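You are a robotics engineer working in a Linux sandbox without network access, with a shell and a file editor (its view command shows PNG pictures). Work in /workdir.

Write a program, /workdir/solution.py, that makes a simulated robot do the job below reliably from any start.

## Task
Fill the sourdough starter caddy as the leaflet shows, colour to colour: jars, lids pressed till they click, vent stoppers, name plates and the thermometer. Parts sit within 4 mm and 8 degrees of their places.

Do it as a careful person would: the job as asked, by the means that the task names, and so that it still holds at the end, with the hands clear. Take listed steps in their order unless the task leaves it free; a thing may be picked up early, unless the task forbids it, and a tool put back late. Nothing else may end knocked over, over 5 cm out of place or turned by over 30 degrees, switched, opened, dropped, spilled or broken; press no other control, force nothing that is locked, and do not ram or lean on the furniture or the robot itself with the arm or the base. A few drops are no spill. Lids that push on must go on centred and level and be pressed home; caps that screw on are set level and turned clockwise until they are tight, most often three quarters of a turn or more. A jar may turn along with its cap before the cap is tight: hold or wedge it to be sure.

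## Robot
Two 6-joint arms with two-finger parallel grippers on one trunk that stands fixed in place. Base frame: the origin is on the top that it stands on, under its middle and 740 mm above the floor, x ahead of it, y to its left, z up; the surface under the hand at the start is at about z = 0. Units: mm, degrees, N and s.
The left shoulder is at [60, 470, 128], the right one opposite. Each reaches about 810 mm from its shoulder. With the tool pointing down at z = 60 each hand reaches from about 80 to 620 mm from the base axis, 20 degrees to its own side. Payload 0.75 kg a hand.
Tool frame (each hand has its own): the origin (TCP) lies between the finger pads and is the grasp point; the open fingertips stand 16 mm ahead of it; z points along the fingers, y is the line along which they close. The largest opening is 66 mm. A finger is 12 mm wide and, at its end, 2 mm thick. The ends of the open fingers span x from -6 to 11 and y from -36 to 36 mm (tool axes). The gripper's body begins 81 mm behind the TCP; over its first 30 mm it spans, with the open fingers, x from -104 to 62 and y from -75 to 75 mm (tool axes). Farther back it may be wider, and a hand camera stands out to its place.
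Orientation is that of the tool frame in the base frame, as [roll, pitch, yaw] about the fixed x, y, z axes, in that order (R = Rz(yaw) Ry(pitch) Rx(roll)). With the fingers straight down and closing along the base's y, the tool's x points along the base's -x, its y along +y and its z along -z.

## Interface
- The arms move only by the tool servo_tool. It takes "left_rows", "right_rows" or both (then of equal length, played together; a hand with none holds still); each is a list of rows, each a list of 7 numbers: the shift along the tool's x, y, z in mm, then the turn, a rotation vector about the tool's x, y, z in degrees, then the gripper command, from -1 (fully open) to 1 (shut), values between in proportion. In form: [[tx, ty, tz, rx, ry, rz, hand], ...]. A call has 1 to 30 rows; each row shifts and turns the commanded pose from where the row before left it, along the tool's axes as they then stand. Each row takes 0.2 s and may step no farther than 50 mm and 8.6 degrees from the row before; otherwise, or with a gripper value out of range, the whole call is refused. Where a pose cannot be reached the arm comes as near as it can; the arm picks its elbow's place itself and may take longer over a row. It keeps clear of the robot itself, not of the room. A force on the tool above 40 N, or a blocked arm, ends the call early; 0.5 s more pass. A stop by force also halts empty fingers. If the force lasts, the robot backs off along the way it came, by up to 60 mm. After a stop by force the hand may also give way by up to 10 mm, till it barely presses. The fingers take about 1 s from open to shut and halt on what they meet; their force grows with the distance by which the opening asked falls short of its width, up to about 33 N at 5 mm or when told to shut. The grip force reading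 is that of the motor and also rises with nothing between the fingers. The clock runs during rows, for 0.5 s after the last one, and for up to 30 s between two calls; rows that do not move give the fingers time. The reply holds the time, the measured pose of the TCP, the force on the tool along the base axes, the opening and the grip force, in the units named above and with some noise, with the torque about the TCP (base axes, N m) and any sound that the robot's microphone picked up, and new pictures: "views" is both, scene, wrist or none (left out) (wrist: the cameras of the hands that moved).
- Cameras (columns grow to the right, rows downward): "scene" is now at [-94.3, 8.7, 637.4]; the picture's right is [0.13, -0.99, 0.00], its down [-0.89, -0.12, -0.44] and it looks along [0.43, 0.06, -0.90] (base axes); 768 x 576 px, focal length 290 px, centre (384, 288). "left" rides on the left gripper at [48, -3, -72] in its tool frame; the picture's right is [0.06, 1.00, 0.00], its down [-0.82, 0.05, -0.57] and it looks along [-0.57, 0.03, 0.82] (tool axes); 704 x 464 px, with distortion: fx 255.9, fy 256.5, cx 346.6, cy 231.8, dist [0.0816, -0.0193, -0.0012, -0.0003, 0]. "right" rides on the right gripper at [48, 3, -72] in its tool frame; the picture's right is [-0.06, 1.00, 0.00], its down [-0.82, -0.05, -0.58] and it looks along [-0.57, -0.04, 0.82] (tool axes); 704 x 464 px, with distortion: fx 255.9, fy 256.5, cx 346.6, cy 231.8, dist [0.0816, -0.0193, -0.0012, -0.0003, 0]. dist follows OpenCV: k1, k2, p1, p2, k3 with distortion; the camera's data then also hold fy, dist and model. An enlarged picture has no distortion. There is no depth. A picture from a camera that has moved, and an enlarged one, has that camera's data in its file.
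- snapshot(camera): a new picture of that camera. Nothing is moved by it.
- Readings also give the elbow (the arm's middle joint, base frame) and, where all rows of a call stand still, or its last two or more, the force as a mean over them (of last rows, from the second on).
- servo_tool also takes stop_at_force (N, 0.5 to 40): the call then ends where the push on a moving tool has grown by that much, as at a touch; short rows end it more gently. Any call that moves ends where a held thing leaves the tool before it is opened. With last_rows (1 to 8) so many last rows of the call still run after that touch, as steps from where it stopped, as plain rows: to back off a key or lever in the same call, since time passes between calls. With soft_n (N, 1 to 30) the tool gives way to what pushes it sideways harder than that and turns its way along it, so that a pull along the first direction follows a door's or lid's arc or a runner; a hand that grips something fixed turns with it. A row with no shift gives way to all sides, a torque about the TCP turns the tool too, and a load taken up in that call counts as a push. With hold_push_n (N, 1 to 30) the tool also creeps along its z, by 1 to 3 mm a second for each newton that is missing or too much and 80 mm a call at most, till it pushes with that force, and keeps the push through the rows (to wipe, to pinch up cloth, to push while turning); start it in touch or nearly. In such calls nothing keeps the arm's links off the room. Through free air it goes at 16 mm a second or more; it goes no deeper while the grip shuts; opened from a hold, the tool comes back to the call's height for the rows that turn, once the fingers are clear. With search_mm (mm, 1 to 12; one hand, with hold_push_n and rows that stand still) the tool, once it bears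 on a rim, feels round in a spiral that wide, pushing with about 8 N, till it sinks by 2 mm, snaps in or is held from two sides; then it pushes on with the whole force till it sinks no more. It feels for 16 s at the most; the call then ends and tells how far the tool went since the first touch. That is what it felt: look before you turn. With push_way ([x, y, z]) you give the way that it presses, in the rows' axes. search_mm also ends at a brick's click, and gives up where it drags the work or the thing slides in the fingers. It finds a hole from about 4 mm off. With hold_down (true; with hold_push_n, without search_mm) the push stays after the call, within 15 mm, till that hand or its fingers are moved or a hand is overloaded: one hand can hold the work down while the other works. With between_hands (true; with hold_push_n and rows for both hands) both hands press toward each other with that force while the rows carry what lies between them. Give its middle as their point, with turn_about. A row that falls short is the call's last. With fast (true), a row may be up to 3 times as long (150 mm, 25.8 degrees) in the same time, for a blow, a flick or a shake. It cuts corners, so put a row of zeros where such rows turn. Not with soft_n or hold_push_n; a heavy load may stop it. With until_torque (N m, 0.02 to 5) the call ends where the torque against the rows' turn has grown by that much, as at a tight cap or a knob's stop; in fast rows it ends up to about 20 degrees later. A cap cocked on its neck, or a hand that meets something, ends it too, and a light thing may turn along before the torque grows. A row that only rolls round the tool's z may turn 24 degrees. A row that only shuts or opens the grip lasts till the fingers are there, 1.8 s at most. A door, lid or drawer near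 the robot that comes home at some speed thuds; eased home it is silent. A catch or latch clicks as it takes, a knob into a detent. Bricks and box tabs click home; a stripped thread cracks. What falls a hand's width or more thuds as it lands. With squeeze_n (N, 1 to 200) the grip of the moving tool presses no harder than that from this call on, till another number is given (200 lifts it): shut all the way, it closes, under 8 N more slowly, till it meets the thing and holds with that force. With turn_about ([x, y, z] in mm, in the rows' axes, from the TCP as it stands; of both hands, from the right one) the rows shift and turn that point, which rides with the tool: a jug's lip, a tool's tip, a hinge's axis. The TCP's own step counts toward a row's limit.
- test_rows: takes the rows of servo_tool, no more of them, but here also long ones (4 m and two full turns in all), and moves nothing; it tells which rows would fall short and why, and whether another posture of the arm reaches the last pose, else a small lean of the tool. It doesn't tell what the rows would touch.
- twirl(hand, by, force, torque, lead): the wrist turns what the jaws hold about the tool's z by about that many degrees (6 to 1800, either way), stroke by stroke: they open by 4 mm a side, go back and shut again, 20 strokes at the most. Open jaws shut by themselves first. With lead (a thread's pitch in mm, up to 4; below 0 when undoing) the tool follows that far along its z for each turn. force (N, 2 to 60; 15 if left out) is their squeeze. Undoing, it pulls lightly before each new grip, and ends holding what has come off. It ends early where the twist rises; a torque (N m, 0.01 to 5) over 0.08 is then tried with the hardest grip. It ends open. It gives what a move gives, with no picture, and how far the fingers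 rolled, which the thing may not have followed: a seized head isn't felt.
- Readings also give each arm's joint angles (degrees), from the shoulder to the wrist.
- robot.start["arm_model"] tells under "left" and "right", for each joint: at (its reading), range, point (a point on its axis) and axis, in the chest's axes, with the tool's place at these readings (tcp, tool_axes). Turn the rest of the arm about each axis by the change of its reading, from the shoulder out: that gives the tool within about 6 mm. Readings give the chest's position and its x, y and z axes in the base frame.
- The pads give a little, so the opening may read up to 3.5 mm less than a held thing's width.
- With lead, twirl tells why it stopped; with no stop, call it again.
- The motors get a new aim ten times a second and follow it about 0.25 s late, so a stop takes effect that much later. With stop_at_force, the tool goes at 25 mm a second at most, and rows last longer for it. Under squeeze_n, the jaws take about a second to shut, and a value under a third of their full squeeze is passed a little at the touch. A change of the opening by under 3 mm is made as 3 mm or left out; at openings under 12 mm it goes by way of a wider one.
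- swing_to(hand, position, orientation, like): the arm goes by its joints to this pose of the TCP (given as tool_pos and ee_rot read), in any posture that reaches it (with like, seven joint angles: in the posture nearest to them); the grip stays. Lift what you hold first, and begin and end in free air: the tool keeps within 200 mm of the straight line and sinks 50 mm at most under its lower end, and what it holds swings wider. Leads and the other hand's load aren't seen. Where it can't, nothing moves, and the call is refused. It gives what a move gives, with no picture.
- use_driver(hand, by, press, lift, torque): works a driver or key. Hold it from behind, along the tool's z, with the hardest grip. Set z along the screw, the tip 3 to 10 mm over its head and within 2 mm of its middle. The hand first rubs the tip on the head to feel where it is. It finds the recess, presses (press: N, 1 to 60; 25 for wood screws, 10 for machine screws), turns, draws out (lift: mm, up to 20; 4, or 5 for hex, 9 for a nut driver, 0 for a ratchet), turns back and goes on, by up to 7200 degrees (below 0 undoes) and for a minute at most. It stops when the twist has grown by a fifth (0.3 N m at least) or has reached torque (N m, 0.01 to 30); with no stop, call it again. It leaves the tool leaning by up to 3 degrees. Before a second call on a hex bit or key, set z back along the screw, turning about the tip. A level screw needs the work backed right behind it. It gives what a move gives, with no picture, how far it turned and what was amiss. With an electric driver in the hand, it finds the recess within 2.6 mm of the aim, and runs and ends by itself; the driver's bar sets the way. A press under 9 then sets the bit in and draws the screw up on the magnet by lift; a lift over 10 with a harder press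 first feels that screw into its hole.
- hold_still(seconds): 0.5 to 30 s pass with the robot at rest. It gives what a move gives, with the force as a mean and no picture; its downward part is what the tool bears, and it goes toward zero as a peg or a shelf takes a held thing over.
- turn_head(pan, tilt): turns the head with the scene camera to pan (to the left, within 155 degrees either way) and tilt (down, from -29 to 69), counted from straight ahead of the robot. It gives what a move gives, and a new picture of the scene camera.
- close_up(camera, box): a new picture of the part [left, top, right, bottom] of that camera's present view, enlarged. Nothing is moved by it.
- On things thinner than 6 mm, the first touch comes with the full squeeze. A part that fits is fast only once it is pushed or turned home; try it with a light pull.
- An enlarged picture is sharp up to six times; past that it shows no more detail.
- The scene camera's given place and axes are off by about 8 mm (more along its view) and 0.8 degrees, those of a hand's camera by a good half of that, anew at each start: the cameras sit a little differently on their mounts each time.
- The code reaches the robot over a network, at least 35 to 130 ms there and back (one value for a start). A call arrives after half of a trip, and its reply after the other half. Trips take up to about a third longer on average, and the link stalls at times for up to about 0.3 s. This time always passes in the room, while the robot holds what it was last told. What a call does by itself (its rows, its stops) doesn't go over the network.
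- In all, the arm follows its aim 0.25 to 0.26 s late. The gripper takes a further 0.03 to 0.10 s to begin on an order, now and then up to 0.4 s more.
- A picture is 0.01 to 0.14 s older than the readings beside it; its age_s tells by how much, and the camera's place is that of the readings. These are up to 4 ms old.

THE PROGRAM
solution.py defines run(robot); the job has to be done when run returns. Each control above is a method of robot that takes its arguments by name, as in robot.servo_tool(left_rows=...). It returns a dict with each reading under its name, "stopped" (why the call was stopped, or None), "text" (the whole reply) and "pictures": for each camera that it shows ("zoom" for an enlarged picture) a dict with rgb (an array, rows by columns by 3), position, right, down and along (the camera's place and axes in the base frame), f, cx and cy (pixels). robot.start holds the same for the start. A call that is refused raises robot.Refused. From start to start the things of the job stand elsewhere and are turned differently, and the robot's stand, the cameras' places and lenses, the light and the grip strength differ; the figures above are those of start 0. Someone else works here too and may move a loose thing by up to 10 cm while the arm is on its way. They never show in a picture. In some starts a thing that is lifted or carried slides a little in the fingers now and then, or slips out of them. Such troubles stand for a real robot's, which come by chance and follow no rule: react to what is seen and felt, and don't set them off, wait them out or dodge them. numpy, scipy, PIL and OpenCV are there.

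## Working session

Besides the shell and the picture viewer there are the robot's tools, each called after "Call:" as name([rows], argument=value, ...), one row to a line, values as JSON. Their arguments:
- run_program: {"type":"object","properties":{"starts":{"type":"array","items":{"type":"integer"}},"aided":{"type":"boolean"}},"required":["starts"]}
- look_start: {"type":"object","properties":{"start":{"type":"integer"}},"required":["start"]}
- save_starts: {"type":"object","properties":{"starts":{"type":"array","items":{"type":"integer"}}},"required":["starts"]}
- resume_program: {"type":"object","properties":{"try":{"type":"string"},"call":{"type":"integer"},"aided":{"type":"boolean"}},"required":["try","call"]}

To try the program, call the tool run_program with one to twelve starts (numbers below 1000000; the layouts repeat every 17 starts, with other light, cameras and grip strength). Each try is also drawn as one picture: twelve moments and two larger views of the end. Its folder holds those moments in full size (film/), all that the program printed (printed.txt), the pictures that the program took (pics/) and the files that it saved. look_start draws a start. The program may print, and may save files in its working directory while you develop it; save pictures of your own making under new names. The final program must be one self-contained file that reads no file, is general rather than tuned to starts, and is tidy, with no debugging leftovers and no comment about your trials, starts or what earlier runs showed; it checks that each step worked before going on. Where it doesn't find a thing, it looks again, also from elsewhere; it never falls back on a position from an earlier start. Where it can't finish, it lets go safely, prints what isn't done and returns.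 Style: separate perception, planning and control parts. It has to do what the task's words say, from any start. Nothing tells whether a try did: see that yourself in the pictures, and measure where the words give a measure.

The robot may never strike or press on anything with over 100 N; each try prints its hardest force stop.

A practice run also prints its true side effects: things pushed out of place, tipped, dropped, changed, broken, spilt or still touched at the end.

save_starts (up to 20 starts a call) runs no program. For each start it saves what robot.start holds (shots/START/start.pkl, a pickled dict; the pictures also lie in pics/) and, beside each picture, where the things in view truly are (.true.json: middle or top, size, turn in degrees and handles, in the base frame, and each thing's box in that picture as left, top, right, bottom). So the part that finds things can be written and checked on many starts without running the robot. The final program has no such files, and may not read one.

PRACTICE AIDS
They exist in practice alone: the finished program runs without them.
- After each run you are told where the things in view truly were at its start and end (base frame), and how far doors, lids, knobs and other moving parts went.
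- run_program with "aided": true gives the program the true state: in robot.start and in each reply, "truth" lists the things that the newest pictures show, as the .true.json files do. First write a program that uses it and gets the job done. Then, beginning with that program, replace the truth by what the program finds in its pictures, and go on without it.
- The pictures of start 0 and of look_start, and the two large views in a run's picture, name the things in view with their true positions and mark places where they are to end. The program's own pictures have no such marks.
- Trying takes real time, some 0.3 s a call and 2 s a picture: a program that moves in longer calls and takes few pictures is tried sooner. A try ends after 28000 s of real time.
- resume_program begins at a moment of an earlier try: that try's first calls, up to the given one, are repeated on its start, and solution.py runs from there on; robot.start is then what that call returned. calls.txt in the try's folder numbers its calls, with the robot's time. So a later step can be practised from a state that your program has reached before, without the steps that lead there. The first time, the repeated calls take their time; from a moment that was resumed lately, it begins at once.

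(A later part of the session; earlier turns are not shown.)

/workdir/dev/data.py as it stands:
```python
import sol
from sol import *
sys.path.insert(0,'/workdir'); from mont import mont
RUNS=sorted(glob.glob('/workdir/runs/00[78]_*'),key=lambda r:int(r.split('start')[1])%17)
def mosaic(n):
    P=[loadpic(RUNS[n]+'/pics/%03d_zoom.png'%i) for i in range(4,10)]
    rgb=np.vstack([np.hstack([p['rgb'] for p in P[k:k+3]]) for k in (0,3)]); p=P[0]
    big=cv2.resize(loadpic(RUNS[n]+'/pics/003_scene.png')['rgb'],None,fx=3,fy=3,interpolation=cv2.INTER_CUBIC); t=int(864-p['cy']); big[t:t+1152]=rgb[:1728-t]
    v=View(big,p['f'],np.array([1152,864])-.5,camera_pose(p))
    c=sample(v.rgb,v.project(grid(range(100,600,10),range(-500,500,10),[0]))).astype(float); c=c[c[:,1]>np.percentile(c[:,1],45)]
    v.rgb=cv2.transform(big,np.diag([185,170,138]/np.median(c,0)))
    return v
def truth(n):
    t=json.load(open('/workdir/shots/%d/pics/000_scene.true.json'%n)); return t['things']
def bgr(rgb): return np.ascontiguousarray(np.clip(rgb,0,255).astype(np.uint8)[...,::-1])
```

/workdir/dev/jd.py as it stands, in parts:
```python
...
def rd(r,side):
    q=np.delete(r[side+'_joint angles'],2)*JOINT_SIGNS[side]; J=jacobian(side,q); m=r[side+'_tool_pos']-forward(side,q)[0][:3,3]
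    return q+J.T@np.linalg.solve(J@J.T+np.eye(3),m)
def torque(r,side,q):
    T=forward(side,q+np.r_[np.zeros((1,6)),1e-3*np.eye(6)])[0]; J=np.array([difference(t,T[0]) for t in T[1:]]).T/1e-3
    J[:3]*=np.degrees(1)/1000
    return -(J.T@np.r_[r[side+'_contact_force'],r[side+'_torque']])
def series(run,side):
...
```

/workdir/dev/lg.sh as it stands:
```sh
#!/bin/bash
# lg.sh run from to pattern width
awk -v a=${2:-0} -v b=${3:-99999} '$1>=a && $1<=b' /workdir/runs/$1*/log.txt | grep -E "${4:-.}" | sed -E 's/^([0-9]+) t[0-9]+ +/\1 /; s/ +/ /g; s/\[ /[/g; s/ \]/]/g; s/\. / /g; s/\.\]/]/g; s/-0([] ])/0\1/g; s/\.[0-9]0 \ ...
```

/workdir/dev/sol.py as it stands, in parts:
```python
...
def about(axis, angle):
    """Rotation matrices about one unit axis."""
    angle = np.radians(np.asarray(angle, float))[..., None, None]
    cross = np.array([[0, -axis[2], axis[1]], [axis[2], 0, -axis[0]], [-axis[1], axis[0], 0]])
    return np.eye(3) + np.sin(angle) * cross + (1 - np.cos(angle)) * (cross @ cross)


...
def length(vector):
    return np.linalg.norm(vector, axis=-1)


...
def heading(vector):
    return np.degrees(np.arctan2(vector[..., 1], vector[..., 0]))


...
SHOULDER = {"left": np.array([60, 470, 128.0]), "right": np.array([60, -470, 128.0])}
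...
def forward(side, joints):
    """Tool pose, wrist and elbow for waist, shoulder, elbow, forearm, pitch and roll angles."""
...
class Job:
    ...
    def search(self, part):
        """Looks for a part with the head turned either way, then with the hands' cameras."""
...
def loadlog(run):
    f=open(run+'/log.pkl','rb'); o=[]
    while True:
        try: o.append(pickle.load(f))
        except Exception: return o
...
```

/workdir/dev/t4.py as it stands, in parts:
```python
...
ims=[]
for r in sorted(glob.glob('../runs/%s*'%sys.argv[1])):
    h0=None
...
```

Call:
run_program(starts=[102,104,105,106,108,110,112,114], aided=true)

```text
start 102: the program ran to its end; ended at 1196 s after 1092 calls; force stops 0; side effects: none; picture: runs/020_start102/film.png
truly, at the start (base frame, mm): starter caddy middle [263.0, 107.0, 32.0], turned 171.0 degrees; rye starter jar middle [600.0, 504.0, 26.0], turned 94.0 degrees; vent stopper middle [294.0, -71.0, 23.0], turned -34.0 degrees; rye name plate middle [268.0, 423.0, 28.0], turned -87.0 degrees; wheat starter jar middle [391.0, 358.0, 49.0], turned 179.0 degrees; vent stopper middle [510.0, -187.0, 23.0], turned 43.0 degrees; wheat name plate middle [317.0, 526.0, 28.0], turned -87.0 degrees; spelt starter jar middle [59.0, 311.0, 39.0], turned 176.0 degrees; vent stopper middle [456.0, -206.0, 23.0], turned -24.0 degrees; spelt name plate middle [262.0, 523.0, 28.0], turned -87.0 degrees; barley starter jar middle [342.0, 283.0, 39.0], turned -76.0 degrees; vent stopper middle [319.0, -251.0, 23.0], turned -108.0 degrees; barley name plate middle [323.0, 427.0, 28.0], turned -87.0 degrees; dial thermometer middle [476.0, -26.0, 10.0], turned 94.0 degrees; red jar lid middle [388.0, -387.0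, 9.0], turned 0.0 degrees; yellow jar lid middle [103.0, -68.0, 9.0], turned 124.0 degrees
truly, at the end (base frame, mm): starter caddy middle [263.0, 107.0, 32.0], turned 171.0 degrees; rye starter jar middle [380.0, 80.0, 63.0], turned -82.0 degrees; vent stopper middle [222.0, 105.0, 111.0], turned 6.0 degrees; rye name plate middle [390.0, 137.0, 42.0], turned 171.0 degrees; wheat starter jar middle [301.0, 93.0, 63.0], turned 148.0 degrees; vent stopper middle [143.0, 119.0, 111.0], turned -17.0 degrees; wheat name plate middle [310.0, 150.0, 42.0], turned 171.0 degrees; spelt starter jar middle [222.0, 106.0, 63.0], turned -137.0 degrees; vent stopper middle [238.0, 54.0, 33.0], turned 11.0 degrees; spelt name plate middle [231.0, 163.0, 42.0], turned 171.0 degrees; barley starter jar middle [143.0, 119.0, 63.0], turned -99.0 degrees; vent stopper middle [379.0, 80.0, 111.0], turned -48.0 degrees; barley name plate middle [152.0, 176.0, 42.0], turned 170.0 degrees; dial thermometer middle [254.0, 53.0, 83.0], turned -146.0 degrees; red jar lid middle [380.0, 80.0, 100.0], turned 75.0 degrees; yellow jar lid middle [301.0, 93.0, 100.0], turned 141.0 degrees
stopper: the stopper does not go in
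stopper: the stopper is not where it was
stopper: the stopper cannot be reached
stopper: the stopper cannot be reached
stopper: the stopper cannot be reached
Not done: stopper

start 104: the program ran to its end; ended at 1435 s after 1423 calls; force stops 2, the hardest at 48 N; side effects: starter lid0 on the floor; picture: runs/020_start104/film.png
truly, at the start (base frame, mm): starter caddy middle [310.0, 67.0, 32.0], turned 177.0 degrees; rye starter jar middle [486.0, 277.0, 49.0], turned -176.0 degrees; vent stopper middle [404.0, -203.0, 23.0], turned -120.0 degrees; rye name plate middle [211.0, 332.0, 28.0], turned -85.0 degrees; wheat starter jar middle [333.0, 457.0, 49.0], turned -9.0 degrees; vent stopper middle [223.0, -393.0, 23.0], turned 154.0 degrees; wheat name plate middle [258.0, 436.0, 28.0], turned -85.0 degrees; spelt starter jar middle [397.0, 192.0, 39.0], turned 171.0 degrees; vent stopper middle [188.0, -399.0, 13.0], turned 175.0 degrees; spelt name plate middle [203.0, 431.0, 28.0], turned -85.0 degrees; barley starter jar middle [549.0, 484.0, 39.0], turned 145.0 degrees; vent stopper middle [353.0, -141.0, 13.0], turned 59.0 degrees; barley name plate middle [266.0, 336.0, 28.0], turned -85.0 degrees; dial thermometer middle [197.0, -467.0, 10.0], turned 21.0 degrees; red jar lid middle [497.0, -269.0, 18.0], turned -155.0 degrees; yellow jar lid middle [637.0, -334.0, 9.0], turned 3.0 degrees
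truly, at the end (base frame, mm): starter caddy middle [310.0, 67.0, 32.0], turned 177.0 degrees; rye starter jar middle [430.0, 54.0, 63.0], turned 170.0 degrees; vent stopper middle [404.0, -203.0, 23.0], turned -120.0 degrees; rye name plate middle [433.0, 111.0, 42.0], turned 177.0 degrees; wheat starter jar middle [350.0, 57.0, 63.0], turned 70.0 degrees; vent stopper middle [189.0, 65.0, 111.0], turned 63.0 degrees; wheat name plate middle [353.0, 115.0, 42.0], turned 177.0 degrees; spelt starter jar middle [297.0, 55.0, 79.0], turned 158.0 degrees; vent stopper middle [350.0, 57.0, 111.0], turned 53.0 degrees; spelt name plate middle [273.0, 119.0, 42.0], turned 177.0 degrees; barley starter jar middle [189.0, 65.0, 63.0], turned 11.0 degrees; vent stopper middle [353.0, -141.0, 13.0], turned 59.0 degrees; barley name plate middle [193.0, 123.0, 42.0], turned 177.0 degrees; dial thermometer middle [197.0, -467.0, 10.0], turned 21.0 degrees; yellow jar lid middle [350.0, 57.0, 100.0], turned -120.0 degrees; green jar lid middle [408.0, -40.0, 9.0], turned 179.0 degrees
yellow lid: stopped in row 2 (right hand): the force on the tool passed its limit at 48 N (the readings are from after the stop); the commanded pose is now the measured one
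yellow jar: the yellow jar is not where it was
yellow jar: the yellow jar is not where it was
yellow jar: the yellow jar is not where it was
yellow jar: the yellow jar is not where it was
yellow jar: the yellow jar is not where it was
yellow jar: the yellow jar is not where it was
yellow jar: the yellow jar is not where it was
yellow jar: the yellow jar is not where it was
yellow jar: the yellow jar is not where it was
blue lid: stopped in row 2 (right hand): the force on the tool passed its limit at 46 N (the readings are from after the stop); the commanded pose is now the measured one
blue lid: the blue lid is not where it was
red lid: stopped in row 2 (right hand): the held thing left the tool; the commanded pose is now the measured one
While backing off: stopped in row 1 (right hand): the held thing left the tool; the commanded pose is now the measured one
red lid: the red lid is nowhere to be seen
green lid: the green lid slipped from the fingers
green jar: the green jar is not where it was
green jar: the green jar is not where it was
green jar: the green jar cannot be reached
green jar: the green jar cannot be reached
red lid: the red lid is nowhere to be seen
red lid: the red lid is nowhere to be seen
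thermometer: the thermometer is not where it was
thermometer: the thermometer cannot be reached
thermometer: the thermometer cannot be reached
thermometer: the thermometer cannot be reached
Not done: green jar, red lid, green lid, stopper, stopper, thermometer

start 105: the program ran to its end; ended at 1214 s after 1012 calls; force stops 0; side effects: none; picture: runs/020_start105/film.png
truly, at the start (base frame, mm): starter caddy middle [335.0, 130.0, 32.0], turned -90.0 degrees; rye starter jar middle [128.0, 306.0, 39.0], turned -145.0 degrees; vent stopper middle [529.0, -13.0, 13.0], turned -58.0 degrees; rye name plate middle [255.0, 440.0, 28.0], turned -98.0 degrees; wheat starter jar middle [553.0, 396.0, 44.0], turned -169.0 degrees; vent stopper middle [250.0, -71.0, 19.0], turned 28.0 degrees; wheat name plate middle [323.0, 531.0, 28.0], turned -98.0 degrees; spelt starter jar middle [476.0, 652.0, 26.0], turned 177.0 degrees; vent stopper middle [282.0, -311.0, 23.0], turned -179.0 degrees; spelt name plate middle [268.0, 539.0, 28.0], turned -98.0 degrees; barley starter jar middle [408.0, 459.0, 49.0], turned 20.0 degrees; vent stopper middle [550.0, -126.0, 13.0], turned 125.0 degrees; barley name plate middle [309.0, 432.0, 28.0], turned -98.0 degrees; dial thermometer middle [229.0, -8.0, 15.0], turned -178.0 degrees; red jar lid middle [203.0, -318.0, 15.0], turned -8.0 degrees; yellow jar lid middle [189.0, -212.0, 17.0], turned 117.0 degrees
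truly, at the end (base frame, mm): starter caddy middle [335.0, 130.0, 32.0], turned -90.0 degrees; rye starter jar middle [344.0, 250.0, 63.0], turned -132.0 degrees; vent stopper middle [343.0, 91.0, 111.0], turned -81.0 degrees; rye name plate middle [285.0, 250.0, 42.0], turned -90.0 degrees; wheat starter jar middle [343.0, 169.0, 63.0], turned 137.0 degrees; vent stopper middle [343.0, 10.0, 111.0], turned -78.0 degrees; wheat name plate middle [285.0, 170.0, 42.0], turned -90.0 degrees; spelt starter jar middle [343.0, 90.0, 63.0], turned 97.0 degrees; vent stopper middle [343.0, 250.0, 111.0], turned -83.0 degrees; spelt name plate middle [285.0, 89.0, 42.0], turned -90.0 degrees; barley starter jar middle [343.0, 10.0, 63.0], turned -28.0 degrees; vent stopper middle [343.0, 169.0, 111.0], turned -145.0 degrees; barley name plate middle [285.0, 9.0, 42.0], turned -90.0 degrees; dial thermometer middle [389.0, 130.0, 83.0], turned -23.0 degrees; red jar lid middle [344.0, 250.0, 100.0], turned 69.0 degrees; yellow jar lid middle [343.0, 169.0, 100.0], turned -92.0 degrees
red lid: the red lid cannot be put down as it is held
red lid: the red lid cannot be put down as it is held
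yellow lid: the yellow lid cannot be put down as it is held
thermometer: the thermometer is not where it was
The caddy is filled.

start 106: the program ran to its end; ended at 1973 s after 1895 calls; force stops 0; side effects: none; picture: runs/020_start106/film.png
truly, at the start (base frame, mm): starter caddy middle [342.0, -45.0, 32.0], turned -92.0 degrees; rye starter jar middle [479.0, 348.0, 49.0], turned -22.0 degrees; vent stopper middle [408.0, -395.0, 23.0], turned 6.0 degrees; rye name plate middle [217.0, 253.0, 28.0], turned -92.0 degrees; wheat starter jar middle [184.0, 152.0, 44.0], turned -105.0 degrees; vent stopper middle [250.0, -243.0, 9.0], turned 140.0 degrees; wheat name plate middle [276.0, 350.0, 28.0], turned -92.0 degrees; spelt starter jar middle [79.0, 289.0, 39.0], turned 69.0 degrees; vent stopper middle [440.0, -549.0, 13.0], turned 35.0 degrees; spelt name plate middle [221.0, 353.0, 28.0], turned -92.0 degrees; barley starter jar middle [155.0, -84.0, 39.0], turned 110.0 degrees; vent stopper middle [153.0, -364.0, 13.0], turned -99.0 degrees; barley name plate middle [272.0, 250.0, 28.0], turned -92.0 degrees; dial thermometer middle [301.0, -594.0, 10.0], turned -116.0 degrees; red jar lid middle [218.0, -345.0, 19.0], turned -149.0 degrees; yellow jar lid middle [564.0, -341.0, 9.0], turned 50.0 degrees
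truly, at the end (base frame, mm): starter caddy middle [343.0, -46.0, 32.0], turned -92.0 degrees; rye starter jar middle [354.0, 75.0, 63.0], turned -63.0 degrees; vent stopper middle [356.0, 76.0, 122.0], turned -124.0 degrees; rye name plate middle [296.0, 76.0, 42.0], turned -92.0 degrees; wheat starter jar middle [352.0, -6.0, 63.0], turned -150.0 degrees; vent stopper middle [352.0, -7.0, 111.0], turned 58.0 degrees; wheat name plate middle [294.0, -4.0, 42.0], turned -92.0 degrees; spelt starter jar middle [349.0, -86.0, 63.0], turned -53.0 degrees; vent stopper middle [440.0, -549.0, 13.0], turned 35.0 degrees; spelt name plate middle [292.0, -84.0, 42.0], turned 88.0 degrees; barley starter jar middle [346.0, -165.0, 63.0], turned 132.0 degrees; vent stopper middle [341.0, 69.0, 114.0], turned 108.0 degrees; barley name plate middle [221.0, 35.0, 18.0], turned -80.0 degrees; dial thermometer middle [397.0, -48.0, 83.0], turned -162.0 degrees; red jar lid middle [354.0, 75.0, 100.0], turned 74.0 degrees; yellow jar lid middle [352.0, -6.0, 100.0], turned 80.0 degrees
yellow jar: the yellow jar is not where it was
stopper: the stopper cannot be reached
stopper: the stopper is not where it was
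stopper: the stopper is nowhere to be seen
stopper: the stopper cannot be put down as it is held
stopper: the stopper cannot be reached
stopper: the stopper is not where it was
stopper: the stopper is not where it was
stopper: the stopper cannot be reached
stopper: the stopper is not where it was
stopper: the stopper is not where it was
stopper: the stopper is not where it was
stopper: the stopper is not where it was
stopper: the stopper is not where it was
stopper: the stopper is not where it was
stopper: the stopper is not where it was
stopper: the stopper is not where it was
stopper: the stopper is not where it was
stopper: stopped in row 2 (right hand): the held thing left the tool; the commanded pose is now the measured one
stopper: the stopper is nowhere to be seen
stopper: the stopper is not where it was
stopper: the stopper is not where it was
stopper: the stopper is not where it was
stopper: the stopper is not where it was
green plate: the arm fell short
blue plate: the blue plate is not where it was
blue plate: the blue plate is not where it was
blue plate: the blue plate is not where it was
blue plate: the blue plate is not where it was
blue plate: the blue plate is not where it was
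blue plate: the blue plate is not where it was
blue plate: the blue plate is not where it was
blue plate: the blue plate is not where it was
blue plate: the blue plate is not where it was
blue plate: the blue plate is not where it was
blue plate: the blue plate is not where it was
Not done: blue plate, stopper, stopper, stopper

start 108: the program ran to its end; ended at 1592 s after 1503 calls; force stops 3, the hardest at 40 N; side effects: none; picture: runs/020_start108/film.png
truly, at the start (base frame, mm): starter caddy middle [244.0, -34.0, 32.0], turned -7.0 degrees; rye starter jar middle [292.0, 199.0, 49.0], turned -169.0 degrees; vent stopper middle [443.0, -291.0, 23.0], turned -126.0 degrees; rye name plate middle [158.0, 211.0, 28.0], turned -92.0 degrees; wheat starter jar middle [393.0, 376.0, 49.0], turned -129.0 degrees; vent stopper middle [242.0, -571.0, 13.0], turned -40.0 degrees; wheat name plate middle [216.0, 310.0, 28.0], turned -92.0 degrees; spelt starter jar middle [689.0, 163.0, 39.0], turned -61.0 degrees; vent stopper middle [400.0, -361.0, 23.0], turned -161.0 degrees; spelt name plate middle [161.0, 311.0, 28.0], turned -92.0 degrees; barley starter jar middle [460.0, 27.0, 39.0], turned -100.0 degrees; vent stopper middle [370.0, -224.0, 13.0], turned -72.0 degrees; barley name plate middle [213.0, 210.0, 28.0], turned -92.0 degrees; dial thermometer middle [332.0, -381.0, 20.0], turned -179.0 degrees; red jar lid middle [403.0, -434.0, 19.0], turned 59.0 degrees; yellow jar lid middle [137.0, -244.0, 9.0], turned -21.0 degrees
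truly, at the end (base frame, mm): starter caddy middle [244.0, -34.0, 32.0], turned -7.0 degrees; rye starter jar middle [126.0, -12.0, 63.0], turned -164.0 degrees; vent stopper middle [443.0, -291.0, 23.0], turned -126.0 degrees; rye name plate middle [119.0, -69.0, 42.0], turned -7.0 degrees; wheat starter jar middle [206.0, -21.0, 63.0], turned -155.0 degrees; vent stopper middle [126.0, -12.0, 111.0], turned 72.0 degrees; wheat name plate middle [198.0, -78.0, 42.0], turned -7.0 degrees; spelt starter jar middle [285.0, -30.0, 63.0], turned 147.0 degrees; vent stopper middle [206.0, -21.0, 111.0], turned -99.0 degrees; spelt name plate middle [278.0, -88.0, 42.0], turned -7.0 degrees; barley starter jar middle [485.0, -173.0, 39.0], turned 78.0 degrees; vent stopper middle [370.0, -224.0, 13.0], turned -72.0 degrees; barley name plate middle [212.0, 211.0, 28.0], turned -92.0 degrees; dial thermometer middle [251.0, 22.0, 83.0], turned -134.0 degrees; red jar lid middle [126.0, -12.0, 100.0], turned 126.0 degrees; yellow jar lid middle [206.0, -21.0, 100.0], turned -20.0 degrees
green lid: stopped in row 2 (right hand): the force on the tool passed its limit at 40 N (the readings are from after the stop); the commanded pose is now the measured one
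green jar: stopped in row 7 (right hand): the held thing left the tool; the commanded pose is now the measured one
blue lid: stopped in row 2 (right hand): the force on the tool passed its limit at 40 N (the readings are from after the stop); the commanded pose is now the measured one
blue jar: the blue jar is not where it was
blue jar: the blue jar is not where it was
blue jar: the blue jar is not where it was
blue jar: the blue jar is not where it was
blue jar: the blue jar is not where it was
blue jar: the blue jar is not where it was
blue jar: the blue jar is not where it was
blue jar: the blue jar is not where it was
blue jar: the blue jar is not where it was
blue jar: the blue jar is not where it was
blue jar: the blue jar is not where it was
green lid: stopped in row 2 (right hand): the force on the tool passed its limit at 40 N (the readings are from after the stop); the commanded pose is now the measured one
While backing off: the green lid cannot be put down as it is held
green lid: the green lid cannot be reached
green lid: the green lid cannot be reached
blue plate: the blue plate cannot be reached
blue plate: the blue plate cannot be reached
blue plate: the blue plate cannot be reached
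Not done: blue jar, green lid, blue lid, blue plate, stopper, stopper

start 110: the program ran to its end; ended at 1549 s after 1471 calls; force stops 0; side effects: none; picture: runs/020_start110/film.png
truly, at the start (base frame, mm): starter caddy middle [287.0, -6.0, 32.0], turned -88.0 degrees; rye starter jar middle [492.0, 257.0, 39.0], turned -86.0 degrees; vent stopper middle [180.0, -57.0, 13.0], turned -122.0 degrees; rye name plate middle [180.0, 255.0, 28.0], turned -90.0 degrees; wheat starter jar middle [414.0, 88.0, 39.0], turned 0.0 degrees; vent stopper middle [475.0, -253.0, 13.0], turned -126.0 degrees; wheat name plate middle [235.0, 355.0, 28.0], turned -90.0 degrees; spelt starter jar middle [1.0, 224.0, 39.0], turned 52.0 degrees; vent stopper middle [470.0, -216.0, 13.0], turned 7.0 degrees; spelt name plate middle [180.0, 355.0, 28.0], turned -90.0 degrees; barley starter jar middle [432.0, 494.0, 26.0], turned -179.0 degrees; vent stopper middle [283.0, -524.0, 13.0], turned 40.0 degrees; barley name plate middle [235.0, 255.0, 28.0], turned -90.0 degrees; dial thermometer middle [466.0, -336.0, 15.0], turned 15.0 degrees; red jar lid middle [360.0, -486.0, 16.0], turned -26.0 degrees; yellow jar lid middle [69.0, -97.0, 9.0], turned -147.0 degrees
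truly, at the end (base frame, mm): starter caddy middle [287.0, -6.0, 32.0], turned -88.0 degrees; rye starter jar middle [290.0, 115.0, 63.0], turned -120.0 degrees; vent stopper middle [180.0, -57.0, 13.0], turned -122.0 degrees; rye name plate middle [232.0, 112.0, 42.0], turned -88.0 degrees; wheat starter jar middle [293.0, 35.0, 63.0], turned -8.0 degrees; vent stopper middle [294.0, 34.0, 111.0], turned -122.0 degrees; wheat name plate middle [235.0, 32.0, 42.0], turned -88.0 degrees; spelt starter jar middle [297.0, -45.0, 63.0], turned 67.0 degrees; vent stopper middle [297.0, -45.0, 111.0], turned 43.0 degrees; spelt name plate middle [239.0, -49.0, 42.0], turned -88.0 degrees; barley starter jar middle [590.0, -450.0, 39.0], turned 166.0 degrees; vent stopper middle [290.0, 115.0, 111.0], turned -29.0 degrees; barley name plate middle [256.0, -124.0, 39.0], turned 92.0 degrees; dial thermometer middle [341.0, -5.0, 83.0], turned -122.0 degrees; red jar lid middle [290.0, 115.0, 100.0], turned 144.0 degrees; yellow jar lid middle [293.0, 35.0, 100.0], turned -117.0 degrees
blue lid: the blue lid does not go in
blue lid: the blue lid is not where it was
blue lid: the blue lid slipped from the fingers
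blue jar: the blue jar is not where it was
blue jar: the blue jar is not where it was
blue jar: the blue jar is not where it was
blue jar: the blue jar is not where it was
blue jar: the blue jar is not where it was
blue jar: the blue jar is not where it was
blue jar: the blue jar is not where it was
blue jar: the blue jar is not where it was
blue jar: the blue jar is not where it was
blue jar: the blue jar is not where it was
blue plate: the blue plate is not where it was
blue plate: the blue plate is not where it was
blue plate: the blue plate is not where it was
blue plate: the blue plate is not where it was
blue plate: the blue plate does not go in
blue plate: the blue plate cannot be reached
Not done: blue jar, blue lid, blue plate, stopper

start 112: the program ran to its end; ended at 1247 s after 1144 calls; force stops 0; side effects: none; picture: runs/020_start112/film.png
truly, at the start (base frame, mm): starter caddy middle [327.0, -136.0, 32.0], turned -173.0 degrees; rye starter jar middle [439.0, 421.0, 26.0], turned -14.0 degrees; vent stopper middle [204.0, -371.0, 23.0], turned -156.0 degrees; rye name plate middle [258.0, 196.0, 28.0], turned -95.0 degrees; wheat starter jar middle [320.0, 436.0, 26.0], turned -2.0 degrees; vent stopper middle [310.0, -618.0, 13.0], turned 13.0 degrees; wheat name plate middle [322.0, 290.0, 28.0], turned -95.0 degrees; spelt starter jar middle [333.0, 41.0, 39.0], turned 111.0 degrees; vent stopper middle [494.0, -285.0, 13.0], turned 33.0 degrees; spelt name plate middle [267.0, 295.0, 28.0], turned -95.0 degrees; barley starter jar middle [519.0, 95.0, 49.0], turned 7.0 degrees; vent stopper middle [171.0, -576.0, 13.0], turned -175.0 degrees; barley name plate middle [313.0, 191.0, 28.0], turned -95.0 degrees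; dial thermometer middle [144.0, -313.0, 10.0], turned -75.0 degrees; red jar lid middle [527.0, -578.0, 9.0], turned -26.0 degrees; yellow jar lid middle [210.0, -494.0, 19.0], turned -36.0 degrees
truly, at the end (base frame, mm): starter caddy middle [330.0, -139.0, 32.0], turned -174.0 degrees; rye starter jar middle [450.0, -134.0, 63.0], turned -144.0 degrees; vent stopper middle [290.0, -150.0, 111.0], turned -133.0 degrees; rye name plate middle [445.0, -76.0, 42.0], turned -174.0 degrees; wheat starter jar middle [370.0, -142.0, 63.0], turned -79.0 degrees; vent stopper middle [370.0, -142.0, 111.0], turned 92.0 degrees; wheat name plate middle [440.0, 157.0, 13.0], turned 43.0 degrees; spelt starter jar middle [290.0, -150.0, 63.0], turned 91.0 degrees; vent stopper middle [211.0, -159.0, 111.0], turned 68.0 degrees; spelt name plate middle [285.0, -93.0, 42.0], turned -174.0 degrees; barley starter jar middle [211.0, -159.0, 63.0], turned 44.0 degrees; vent stopper middle [449.0, -134.0, 111.0], turned 15.0 degrees; barley name plate middle [205.0, -101.0, 42.0], turned -174.0 degrees; dial thermometer middle [336.0, -193.0, 83.0], turned -163.0 degrees; red jar lid middle [450.0, -134.0, 100.0], turned 82.0 degrees; yellow jar lid middle [370.0, -142.0, 100.0], turned 28.0 degrees
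red lid: the red lid is not where it was
yellow plate: the yellow plate does not go in
yellow plate: the yellow plate does not go in
yellow plate: the yellow plate cannot be reached
yellow plate: the yellow plate cannot be reached
yellow plate: the yellow plate cannot be reached
Not done: yellow plate

start 114: the program ran to its end; ended at 1069 s after 1039 calls; force stops 0; side effects: none; picture: runs/020_start114/film.png
truly, at the start (base frame, mm): starter caddy middle [330.0, 126.0, 32.0], turned -84.0 degrees; rye starter jar middle [422.0, 584.0, 49.0], turned -19.0 degrees; vent stopper middle [319.0, -199.0, 23.0], turned 159.0 degrees; rye name plate middle [195.0, 453.0, 28.0], turned -103.0 degrees; wheat starter jar middle [564.0, 454.0, 39.0], turned 122.0 degrees; vent stopper middle [401.0, -199.0, 23.0], turned 164.0 degrees; wheat name plate middle [271.0, 539.0, 28.0], turned -103.0 degrees; spelt starter jar middle [70.0, 195.0, 39.0], turned 116.0 degrees; vent stopper middle [208.0, -251.0, 23.0], turned -9.0 degrees; spelt name plate middle [217.0, 551.0, 28.0], turned -103.0 degrees; barley starter jar middle [246.0, 689.0, 26.0], turned 175.0 degrees; vent stopper middle [139.0, -202.0, 9.0], turned -105.0 degrees; barley name plate middle [249.0, 441.0, 28.0], turned -103.0 degrees; dial thermometer middle [150.0, -82.0, 10.0], turned 31.0 degrees; red jar lid middle [205.0, -394.0, 9.0], turned -13.0 degrees; yellow jar lid middle [480.0, 94.0, 9.0], turned 109.0 degrees
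truly, at the end (base frame, mm): starter caddy middle [330.0, 126.0, 32.0], turned -84.0 degrees; rye starter jar middle [325.0, 247.0, 63.0], turned -86.0 degrees; vent stopper middle [351.0, 8.0, 111.0], turned 172.0 degrees; rye name plate middle [195.0, 453.0, 28.0], turned -103.0 degrees; wheat starter jar middle [334.0, 167.0, 63.0], turned 67.0 degrees; vent stopper middle [342.0, 87.0, 111.0], turned 98.0 degrees; wheat name plate middle [276.0, 160.0, 42.0], turned -83.0 degrees; spelt starter jar middle [343.0, 87.0, 63.0], turned 155.0 degrees; vent stopper middle [325.0, 247.0, 111.0], turned 37.0 degrees; spelt name plate middle [285.0, 80.0, 42.0], turned -84.0 degrees; barley starter jar middle [351.0, 9.0, 63.0], turned 95.0 degrees; vent stopper middle [334.0, 167.0, 111.0], turned 14.0 degrees; barley name plate middle [294.0, 1.0, 42.0], turned -84.0 degrees; dial thermometer middle [386.0, 132.0, 83.0], turned -178.0 degrees; red jar lid middle [325.0, 247.0, 100.0], turned 119.0 degrees; yellow jar lid middle [334.0, 167.0, 100.0], turned 107.0 degrees
blue lid: the blue lid is not where it was
red plate: the arm fell short
red plate: the arm fell short
red plate: the arm fell short
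red plate: the arm fell short
red plate: the arm fell short
red plate: the arm fell short
red plate: the arm fell short
red plate: the arm fell short
red plate: the arm fell short
red plate: the arm fell short
red plate: the arm fell short
red plate: the arm fell short
Not done: red plate
```

```bash
cd /workdir; grep -h "press" runs/020*/log.txt | sed -E 's/ +/ /g; s/\.[0-9]//g' | cut -c1-170 | head -50; dev/lg.sh 020_start104 0 420 . 150 | grep -A24 "TASK yellow lid" | tail -17
```

```text
276 t343 press e18:[6, 4, 17] e24:[11, 14, 20] 1
307 t380 press e18:[-2, -2, 10] e24:[4, 17, 22] e30:[4, 12, 22] 1
343 t425 press e18:[1, -5, 15] e24:[3, -12, 22] e30:[1, -9, 20] 1
377 t461 press e18:[5, -6, 16] e24:[4, -6, 19] e30:[4, -4, 19] 1
288 t338 press e18:[5, 12, 16] e24:[-3, -1, 15] e30:[0, 5, 20] e36:[7, 19, 32] 0
575 t640 press e18:[9, 18, 14] e24:[3, 10, 18] 1
723 t846 press e18:[5, 12, 17] e24:[-0, 6, 20] e30:[1, 11, 26] e35:[2, 15, 31] 0
860 t959 press e18:[2, 9, 16] e24:[3, 6, 19] e30:[4, 14, 22] e36:[3, 7, 22] e42:[3, 2, 20] e48:[-0, 0, 16] e54:[-1, -3, 29] 0
1066 t1135 press e18:[12, -7, 20] 1
393 t478 press e18:[2, -1, 15] e24:[5, -3, 19] e30:[6, -6, 21] 1
492 t611 press e18:[1, -0, 13] e24:[5, -4, 17] 1
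526 t651 press e18:[1, -2, 14] e24:[4, -7, 19] 1
559 t687 press e18:[3, -4, 16] e24:[5, -5, 19] 1
309 t394 press e18:[4, 3, 9] e24:[8, 11, 16] 1
344 t440 press e18:[8, 14, 18] e24:[3, 6, 15] 1
379 t481 press e18:[7, 2, 15] e24:[3, -5, 20] 1
413 t519 press e18:[3, 4, 17] e24:[4, 7, 20] e30:[4, 7, 25] 1
269 t339 press e18:[1, 3, 15] e24:[-0, 3, 15] e30:[0, 10, 23] e36:[0, 8, 16] 1
302 t381 press e18:[7, 6, 21] e24:[5, -0, 20] e30:[10, 3, 29] e32:[5, -1, 21] e38:[8, 14, 30] e40:[7, 8, 31] 0
315 t395 press e18:[-1, 9, 16] e24:[-3, 10, 25] e29:[-3, 12, 29] e32:[-4, 16, 31] 0
332 t411 press e18:[-2, 9, 27] e22:[-2, 6, 27] e26:[-4, 2, 26] e31:[1, 5, 16] e37:[-2, 4, 30] e38:[-4, 5, 32] 0
349 t427 press e18:[-1, -3, 22] e24:[-2, -10, 14] e30:[-2, -4, 20] e36:[-3, 1, 32] 0
372 t450 press e18:[1, 0, 11] e24:[-1, 0, 17] e30:[-1, 7, 23] e36:[-4, 8, 30] e38:[-5, 10, 31] 0
393 t475 press e18:[2, 8, 10] e24:[-1, 6, 15] e30:[-1, 9, 18] e36:[-4, 10, 24] e42:[-7, 10, 27] e46:[-7, 15, 33] 0
587 t706 press e18:[0, 0, 13] e24:[3, 10, 22] e30:[1, 12, 26] 1
624 t748 press e18:[-2, -4, 7] e24:[4, 7, 15] e30:[7, 12, 26] e35:[4, 9, 27] e39:[3, 7, 26] e43:[13, 17, 24] e49:[5, 8, 28] e53:[8, 11, 30] 0
641 t764 press e18:[9, 13, 16] e24:[7, 10, 19] e30:[10, 16, 28] e33:[3, 5, 21] e39:[13, 19, 32] 0
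659 t781 press e18:[4, 6, 3] e24:[1, 3, 14] e30:[5, 8, 23] e36:[10, 15, 30] e37:[11, 17, 33] 0
994 t1119 press e16:[3, 6, 16] e22:[1, 6, 17] e28:[5, 10, 24] e34:[4, 8, 24] e40:[0, 1, 20] e46:[2, 3, 32] 0
1016 t1139 press e18:[4, 8, 19] e24:[5, 11, 22] e30:[5, 11, 27] e34:[2, 6, 28] e37:[7, 15, 34] 0
1035 t1158 press e18:[4, 10, 18] e24:[5, 7, 20] e30:[5, 5, 24] e36:[10, 13, 35] 0
277 t337 press e18:[3, 13, 17] e24:[-1, 1, 17] 1
311 t381 press e18:[5, -10, 17] e24:[8, -14, 21] 1
357 t432 press e18:[3, 6, 14] e24:[6, 8, 18] e30:[6, 9, 23] e36:[5, 8, 25] e41:[5, 9, 24] e47:[3, 4, 18] e53:[-0, 2, 36] 0
379 t453 press e18:[3, 5, 16] e24:[0, 0, 15] e30:[0, 1, 28] e33:[0, -0, 23] e39:[-2, -3, 29] e41:[-4, -7, 26] e46:[-7, -8, 32] 0
403 t476 press e18:[2, 5, 17] e24:[0, 1, 21] e30:[-1, -1, 22] e36:[-2, -2, 23] e42:[-7, -8, 24] e48:[-11, -16, 25] e53:[-10, -14, 24] 0
429 t501 press e18:[-1, -0, 0] e24:[0, 1, 0] e30:[-2, -1, 9] e36:[-3, -5, 16] e42:[-1, -1, 34] 0
449 t520 press e18:[0, 0, 1] e24:[-1, -1, -0] e30:[-1, -1, 7] e36:[-0, -0, 26] e40:[-2, -2, 30] e42:[-2, -1, 35] 0
468 t539 press e18:[-1, 0, 0] e24:[-0, 0, 0] e30:[1, 2, 10] e36:[-5, -7, 23] e42:[-0, -1, 33] 0
489 t560 press e18:[0, 0, 0] e24:[0, 1, 0] e30:[0, 0, 7] e36:[-7, -8, 23] e42:[-1, -1, 32] 0
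511 t581 press e18:[-0, 1, 0] e24:[0, 1, 1] e30:[-2, -2, 5] e36:[-4, -4, 26] e40:[-3, -4, 31] 0
529 t599 press e18:[0, 0, 1] e24:[0, 0, 0] e30:[1, 0, 8] e36:[-2, -4, 27] e40:[-5, -6, 30] e42:[-0, 0, 37] 0
547 t617 press e18:[-0, 0, 1] e24:[0, 0, 0] e30:[-0, -0, 10] e36:[-5, -8, 22] e42:[-2, -4, 31] 0
678 t763 press e18:[5, 7, 15] e24:[6, 11, 22] e30:[6, 10, 23] e36:[2, 5, 22] e42:[4, 6, 24] e48:[2, 5, 12] e54:[-1, -4, 26] 0
916 t992 press e18:[5, 7, 15] e24:[7, 9, 21] e30:[7, 10, 27] 1
381 t464 press e18:[-0, -0, 12] e24:[6, 4, 21] e30:[10, 7, 26] 1
411 t500 press e18:[2, 0, 16] e24:[1, 0, 19] 1
445 t538 press e18:[1, 2, 15] e24:[5, 6, 21] e30:[5, 8, 23] 1
478 t574 press e18:[2, 2, 3] e24:[1, 1, 14] e30:[4, 5, 21] e36:[4, 4, 26] 1
274 t336 press e18:[3, -2, 16] e24:[6, -5, 19] 1
274 put 2.96 True
276 in hand 0.91 85 [0.1 0 -0.1 -0.1 0.2 0] w 53.80 T[0.6 -0.6 1.4] tilt 0/0
277 caddy 0.81 145 [0.1 -0.2 0.1 0.1 0 0]
279 in hand 0.97 90 [0 0 0 0 -0.2 0] w 53.80 T[0.7 -0.5 1.6] tilt 0/0
280 caddy 0.78 134 [-0.2 -0.5 0.2 0.2 0 0]
282 settle 2 .. [-0.3 0.3 1.9] [0.2 0 -0.2]
283 poised [1.2 -0.3 1.3] 2.20
284 lower 12.3/11N [0.6 1 12.2 0.6 -0.3 0]
288 press e18:[5.1, 12.2, 16.1] e24:[-3.6, -1.3, 15.0] e30:[0.7, 5.6, 20.6] e36:[7.7, 19.7, 32.7] 0
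290 in hand 0.17 15 [5 0 -6.3 0.2 21.2 0] w 51.50 T[0.2 -0.1 -3.1] tilt 18/26
290 height [-2.9 -11.4 -1.6 -3.7 -0.1 0]
293 in hand 0.16 14 [6.1 0.1 -3.9 0 11.5 0] w 51.50 T[1 1.7 -4.8] tilt 12/30
294 caddy 0.77 131 [0.1 -0.3 0.6 0.1 0 0.1]
300 settle 6 .. [0.1 0.6 0.5] [-0.3 -0.1 0.3]
301 poised [-0.4 0.3 1.4] -1.90
302 lower 12.3/12N [1 1.9 12.1 0.9 -0.1 0]
310 TROUBLE stopped in row 2 (right hand): the force on the tool passed its limit at 48 N (the readings are from after the stop); the commanded pose i
```

```bash
cd /workdir/dev; cat > l1.py <<'E'
from jd import *
import re
for run in sorted(glob.glob('../runs/%s*'%sys.argv[1])):
    lines=open(run+'/log.txt').read().split('\n'); L=loadlog(run); first=False
    for k,l in enumerate(lines):
        if 'TASK' in l: first='lid' in l; name=l.split()[3]
        if ' plan ' in l and '(' in l: side={'L':'left','R':'right'}[re.search(r"'([LR])'",l)[1]]; ang=re.search(r"'[LR]', (-?\d+)",l)[1]
        if ' press ' in l and first:
            first=False; a=int(lines[k-1].split()[0]); z=int(l.split()[0]); p0=int(lines[k-2].split()[0])
            T=[x for x in lines[k-6:k] if 'in hand' in x][-1]; q=rd(L[a][2],side); R=about(Z,q[0]); P=lambda i:(forward(side,rd(L[i][2],side))[0][:3,3]-forward(side,q)[0][:3,3])@R
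            e=np.array(re.findall(r'-?\d+\.\d*',lines[k-1].split('[')[-1]),float); T0=forward(side,q)[0]
            print(run[-3:],a,name[0],ang,'r%.0f'%length((T0[:3,3]-SHOULDER[side])[:2]),'y%.0f'%((heading(T0[:3,1])-q[0])%180),'e',e[:3]@R,'OK' if l.endswith('1') else 'NO',' '.join('%.0f,%.0f,%.1f/%.0f,%.0f,%.0f'%(*P(i),*(np.array(L[i][2][side+'_contact_force'])@R)) for i in range(a,min(z,a+5)+1)).replace('-0,','0,'))
E
python3 l1.py 020
```

```text
Traceback (most recent call last):
  File "/workdir/dev/l1.py", line 12, in <module>
    print(run[-3:],a,name[0],ang,'r%.0f'%length((T0[:3,3]-SHOULDER[side])[:2]),'y%.0f'%((heading(T0[:3,1])-q[0])%180),'e',e[:3]@R,'OK' if l.endswith('1') else 'NO',' '.join('%.0f,%.0f,%.1f/%.0f,%.0f,%.0f'%(*P(i),*(np.array(L[i][2][side+'_contact_force'])@R)) for i in range(a,min(z,a+5)+1)).replace('-0,','0,'))
                                                                                                                          ~~~~~^~
ValueError: matmul: Input operand 1 has a mismatch in its core dimension 0, with gufunc signature (n?,k),(k,m?)->(n?,m?) (size 3 is different from 0)
```

```bash
cd /workdir/dev; sed -i "s|lines=open(run+'/log.txt').read().split('\\\\n');|lines=[x for x in open(run+'/log.txt').read().split('\\\\n') if 'HEARD' not in x];|" l1.py; python3 l1.py 020
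```

```text
102 274 r 32 r630 y66 e [ 1.3 -0.5  6.1] OK 0,0,0.0/4,0,12 -5,1,1.1/7,-3,18 -9,2,-6.5/18,-4,20
102 304 g -16 r588 y81 e [1.4 0.4 2.5] OK 0,0,0.0/6,1,15 -4,0,0.5/-3,1,10 -5,0,0.3/18,1,22 -8,1,-2.2/14,-1,22
102 340 b 0 r363 y84 e [ 0.7 -0.2  2.8] OK 0,0,0.0/3,0,15 0,0,-0.2/5,0,15 -1,0,-0.2/13,1,22 -3,0,-1.2/9,-1,20
102 374 y 0 r452 y90 e [0.9 0.1 2.9] OK 0,0,0.0/4,0,15 0,0,-0.1/8,1,17 0,0,-0.1/7,0,19 -1,0,-1.2/6,1,19
104 284 y 16 r593 y106 e [ 1.2 -0.  12.2] NO 0,0,0.0/1,-1,11 -4,0,-2.5/13,2,16 -9,-2,-6.0/-3,2,15 -11,-3,-13.1/5,2,21 -11,-3,-13.2/21,3,33
104 573 y 16 r599 y105 e [ 2.9  1.8 11.8] OK 0,0,0.0/5,-1,13 -3,0,-9.4/21,1,15 -5,0,-9.8/10,2,19
104 719 r 32 r633 y119 e [ 2.   0.4 13.1] NO 0,0,0.0/2,0,9 -8,-4,-6.0/13,4,18 -13,-5,-11.9/4,4,21 -15,-5,-11.8/10,6,26 -16,-5,-11.8/13,8,32
104 853 g -16 r572 y97 e [ 2.4 -0.6 11.5] NO 0,0,0.0/3,-1,12 -3,0,-1.1/10,1,17 -5,-1,-1.8/7,-1,20 -8,-1,-3.4/15,1,22 -14,-2,-10.0/9,0,23 -19,-2,-25.9/3,-2,21
104 1065 b 32 r436 y37 e [-0.9 -0.4  2.5] OK 0,0,0.0/6,-4,17 1,-5,-5.8/8,12,20
105 390 r 0 r365 y85 e [0.4 0.1 2.6] OK 0,0,0.0/2,1,11 0,0,-0.1/3,0,15 0,0,-0.1/6,0,20 -1,0,-1.0/9,0,21
105 490 y 0 r418 y93 e [ 0.8 -0.3  3. ] OK 0,0,0.0/2,0,17 0,0,-0.1/1,1,14 -1,0,-1.0/7,1,17
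105 524 b -8 r548 y91 e [2.2 0.4 3.6] OK 0,0,0.0/1,0,11 -2,0,-1.0/3,0,14 -3,-1,-1.9/9,1,20
105 557 g -16 r477 y89 e [ 1.1 -0.5  3.2] OK 0,0,0.0/3,0,14 -3,0,-0.2/6,1,16 -5,1,-0.5/8,1,19
106 307 r 24 r622 y76 e [ 2.2 -0.1 12.4] OK 0,0,0.0/-3,-1,8 -6,0,-9.8/4,-3,10 -7,0,-10.2/14,-3,17
106 342 y -8 r557 y86 e [1.3 1.1 1.7] OK 0,0,0.0/8,1,16 -2,0,-0.4/16,0,18 -3,1,-1.0/8,0,16
106 377 b 24 r430 y113 e [-0.4  0.4 11.5] OK 0,0,0.0/-6,1,8 1,2,-9.1/6,-4,15 2,2,-9.9/-3,-6,20
106 410 g 0 r488 y87 e [-0.3  0.9  2.5] OK 0,0,0.0/3,2,13 0,0,-0.1/6,0,17 0,0,-0.2/8,1,21 0,0,-1.0/8,1,26
108 265 r 0 r474 y85 e [ 0.6 -0.  12.5] OK 0,0,0.0/4,-1,14 0,0,-1.3/4,-1,15 -1,0,-2.0/3,1,15 -2,0,-4.8/10,1,23 -5,0,-18.9/9,1,16
108 296 g 16 r500 y151 e [-0.4  0.4 13.5] NO 0,0,0.0/4,2,16 0,7,-2.2/9,-5,21 0,15,-2.8/1,-5,21 0,17,-3.5/6,-9,30 -1,21,-4.5/1,-6,22 3,35,-8.8/16,-3,30
108 584 y 0 r482 y94 e [0.  0.5 3.5] OK 0,0,0.0/-3,1,10 0,0,-0.5/1,0,13 -1,0,-1.4/11,0,22 -1,1,-2.1/12,2,26
108 616 b 0 r530 y156 e [ 0.3 -0.  12.7] NO 0,0,0.0/4,0,10 -1,0,-1.6/-5,0,7 -1,0,-4.0/8,1,16 -1,0,-5.2/15,1,26 -1,0,-6.4/10,2,28 -1,0,-6.6/8,1,26
108 988 g 0 r503 y93 e [ 1.9 -0.  16.3] NO 0,0,0.0/6,-2,27 0,0,-0.0/7,0,17 -1,0,-0.1/7,1,17 -1,-1,-0.4/12,0,24 -3,-2,-2.6/9,0,25 -7,-3,-15.7/2,0,21
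110 275 r 24 r625 y105 e [ 3.2 -1.4  3.9] OK 0,0,0.0/2,-2,11 -6,-1,-0.8/14,2,17 -10,-2,-2.3/1,2,18
110 309 y -8 r493 y88 e [0.4 0.5 3.5] OK 0,0,0.0/7,0,13 0,0,-0.2/12,0,18 -2,0,-1.0/16,0,22
110 350 b 0 r429 y92 e [ 3.1 -0.7  6.6] NO 0,0,0.0/2,-1,18 -1,0,-0.0/7,1,15 -1,0,-0.1/11,0,18 -1,0,-0.8/11,0,24 -3,0,-2.8/10,0,25 -5,0,-6.1/11,1,24
110 671 b -8 r427 y91 e [ 1.7 -0.  12. ] NO 0,0,0.0/-5,-1,16 -1,0,-0.3/9,0,16 -3,0,-0.6/13,1,22 -4,0,-0.9/12,0,24 -8,0,-3.9/6,1,23 -15,0,-17.9/8,0,24
110 913 g -16 r493 y86 e [ 0.9 -0.1  2.7] OK 0,0,0.0/0,0,15 -3,0,-0.3/9,-1,15 -4,0,-0.4/12,-2,21 -6,0,-1.1/13,-2,27
112 378 r 0 r520 y137 e [ 2.2 -0.4  3. ] OK 0,0,0.0/10,1,15 0,0,-0.1/-1,0,13 -1,0,-0.7/8,-1,21 -1,0,-1.8/13,-1,26
112 409 y 8 r459 y91 e [ 0.5 -1.2  2.9] OK 0,0,0.0/3,-2,9 0,0,-0.3/1,-1,17 0,-1,-1.8/2,-1,20
112 442 g 0 r400 y94 e [ 1.4 -1.   2. ] OK 0,0,0.0/5,-1,18 0,0,-0.0/3,0,16 0,0,-0.1/9,-1,22 -1,0,-1.1/10,0,24
112 474 b 0 r352 y88 e [ 1.2 -1.1 11.1] OK 0,0,0.0/-2,-2,16 -2,1,-6.4/3,-1,4 -2,0,-8.5/2,-1,14 -1,0,-8.8/7,-2,21 -1,0,-9.8/6,-2,26
114 272 r 0 r353 y92 e [ 0.1 -0.3  2.3] OK 0,0,0.0/1,-1,20 0,0,-0.0/4,0,17 -1,0,-0.8/9,1,19
114 323 b -8 r557 y85 e [0.9 0.  3.6] OK 0,0,0.0/-4,1,9 0,0,-0.1/14,-1,19 -1,0,-0.2/13,0,21 -2,0,-1.3/0,0,18
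114 355 g 0 r484 y86 e [ 0.9 -0.3  3.1] OK 0,0,0.0/7,0,13 0,0,-0.1/12,0,18 0,0,-0.2/8,0,21 -2,0,-3.9/11,0,21
114 389 y -8 r415 y89 e [1.  0.1 3.3] OK 0,0,0.0/2,0,16 -1,0,-0.2/10,-1,17 -2,0,-0.5/14,1,17
```

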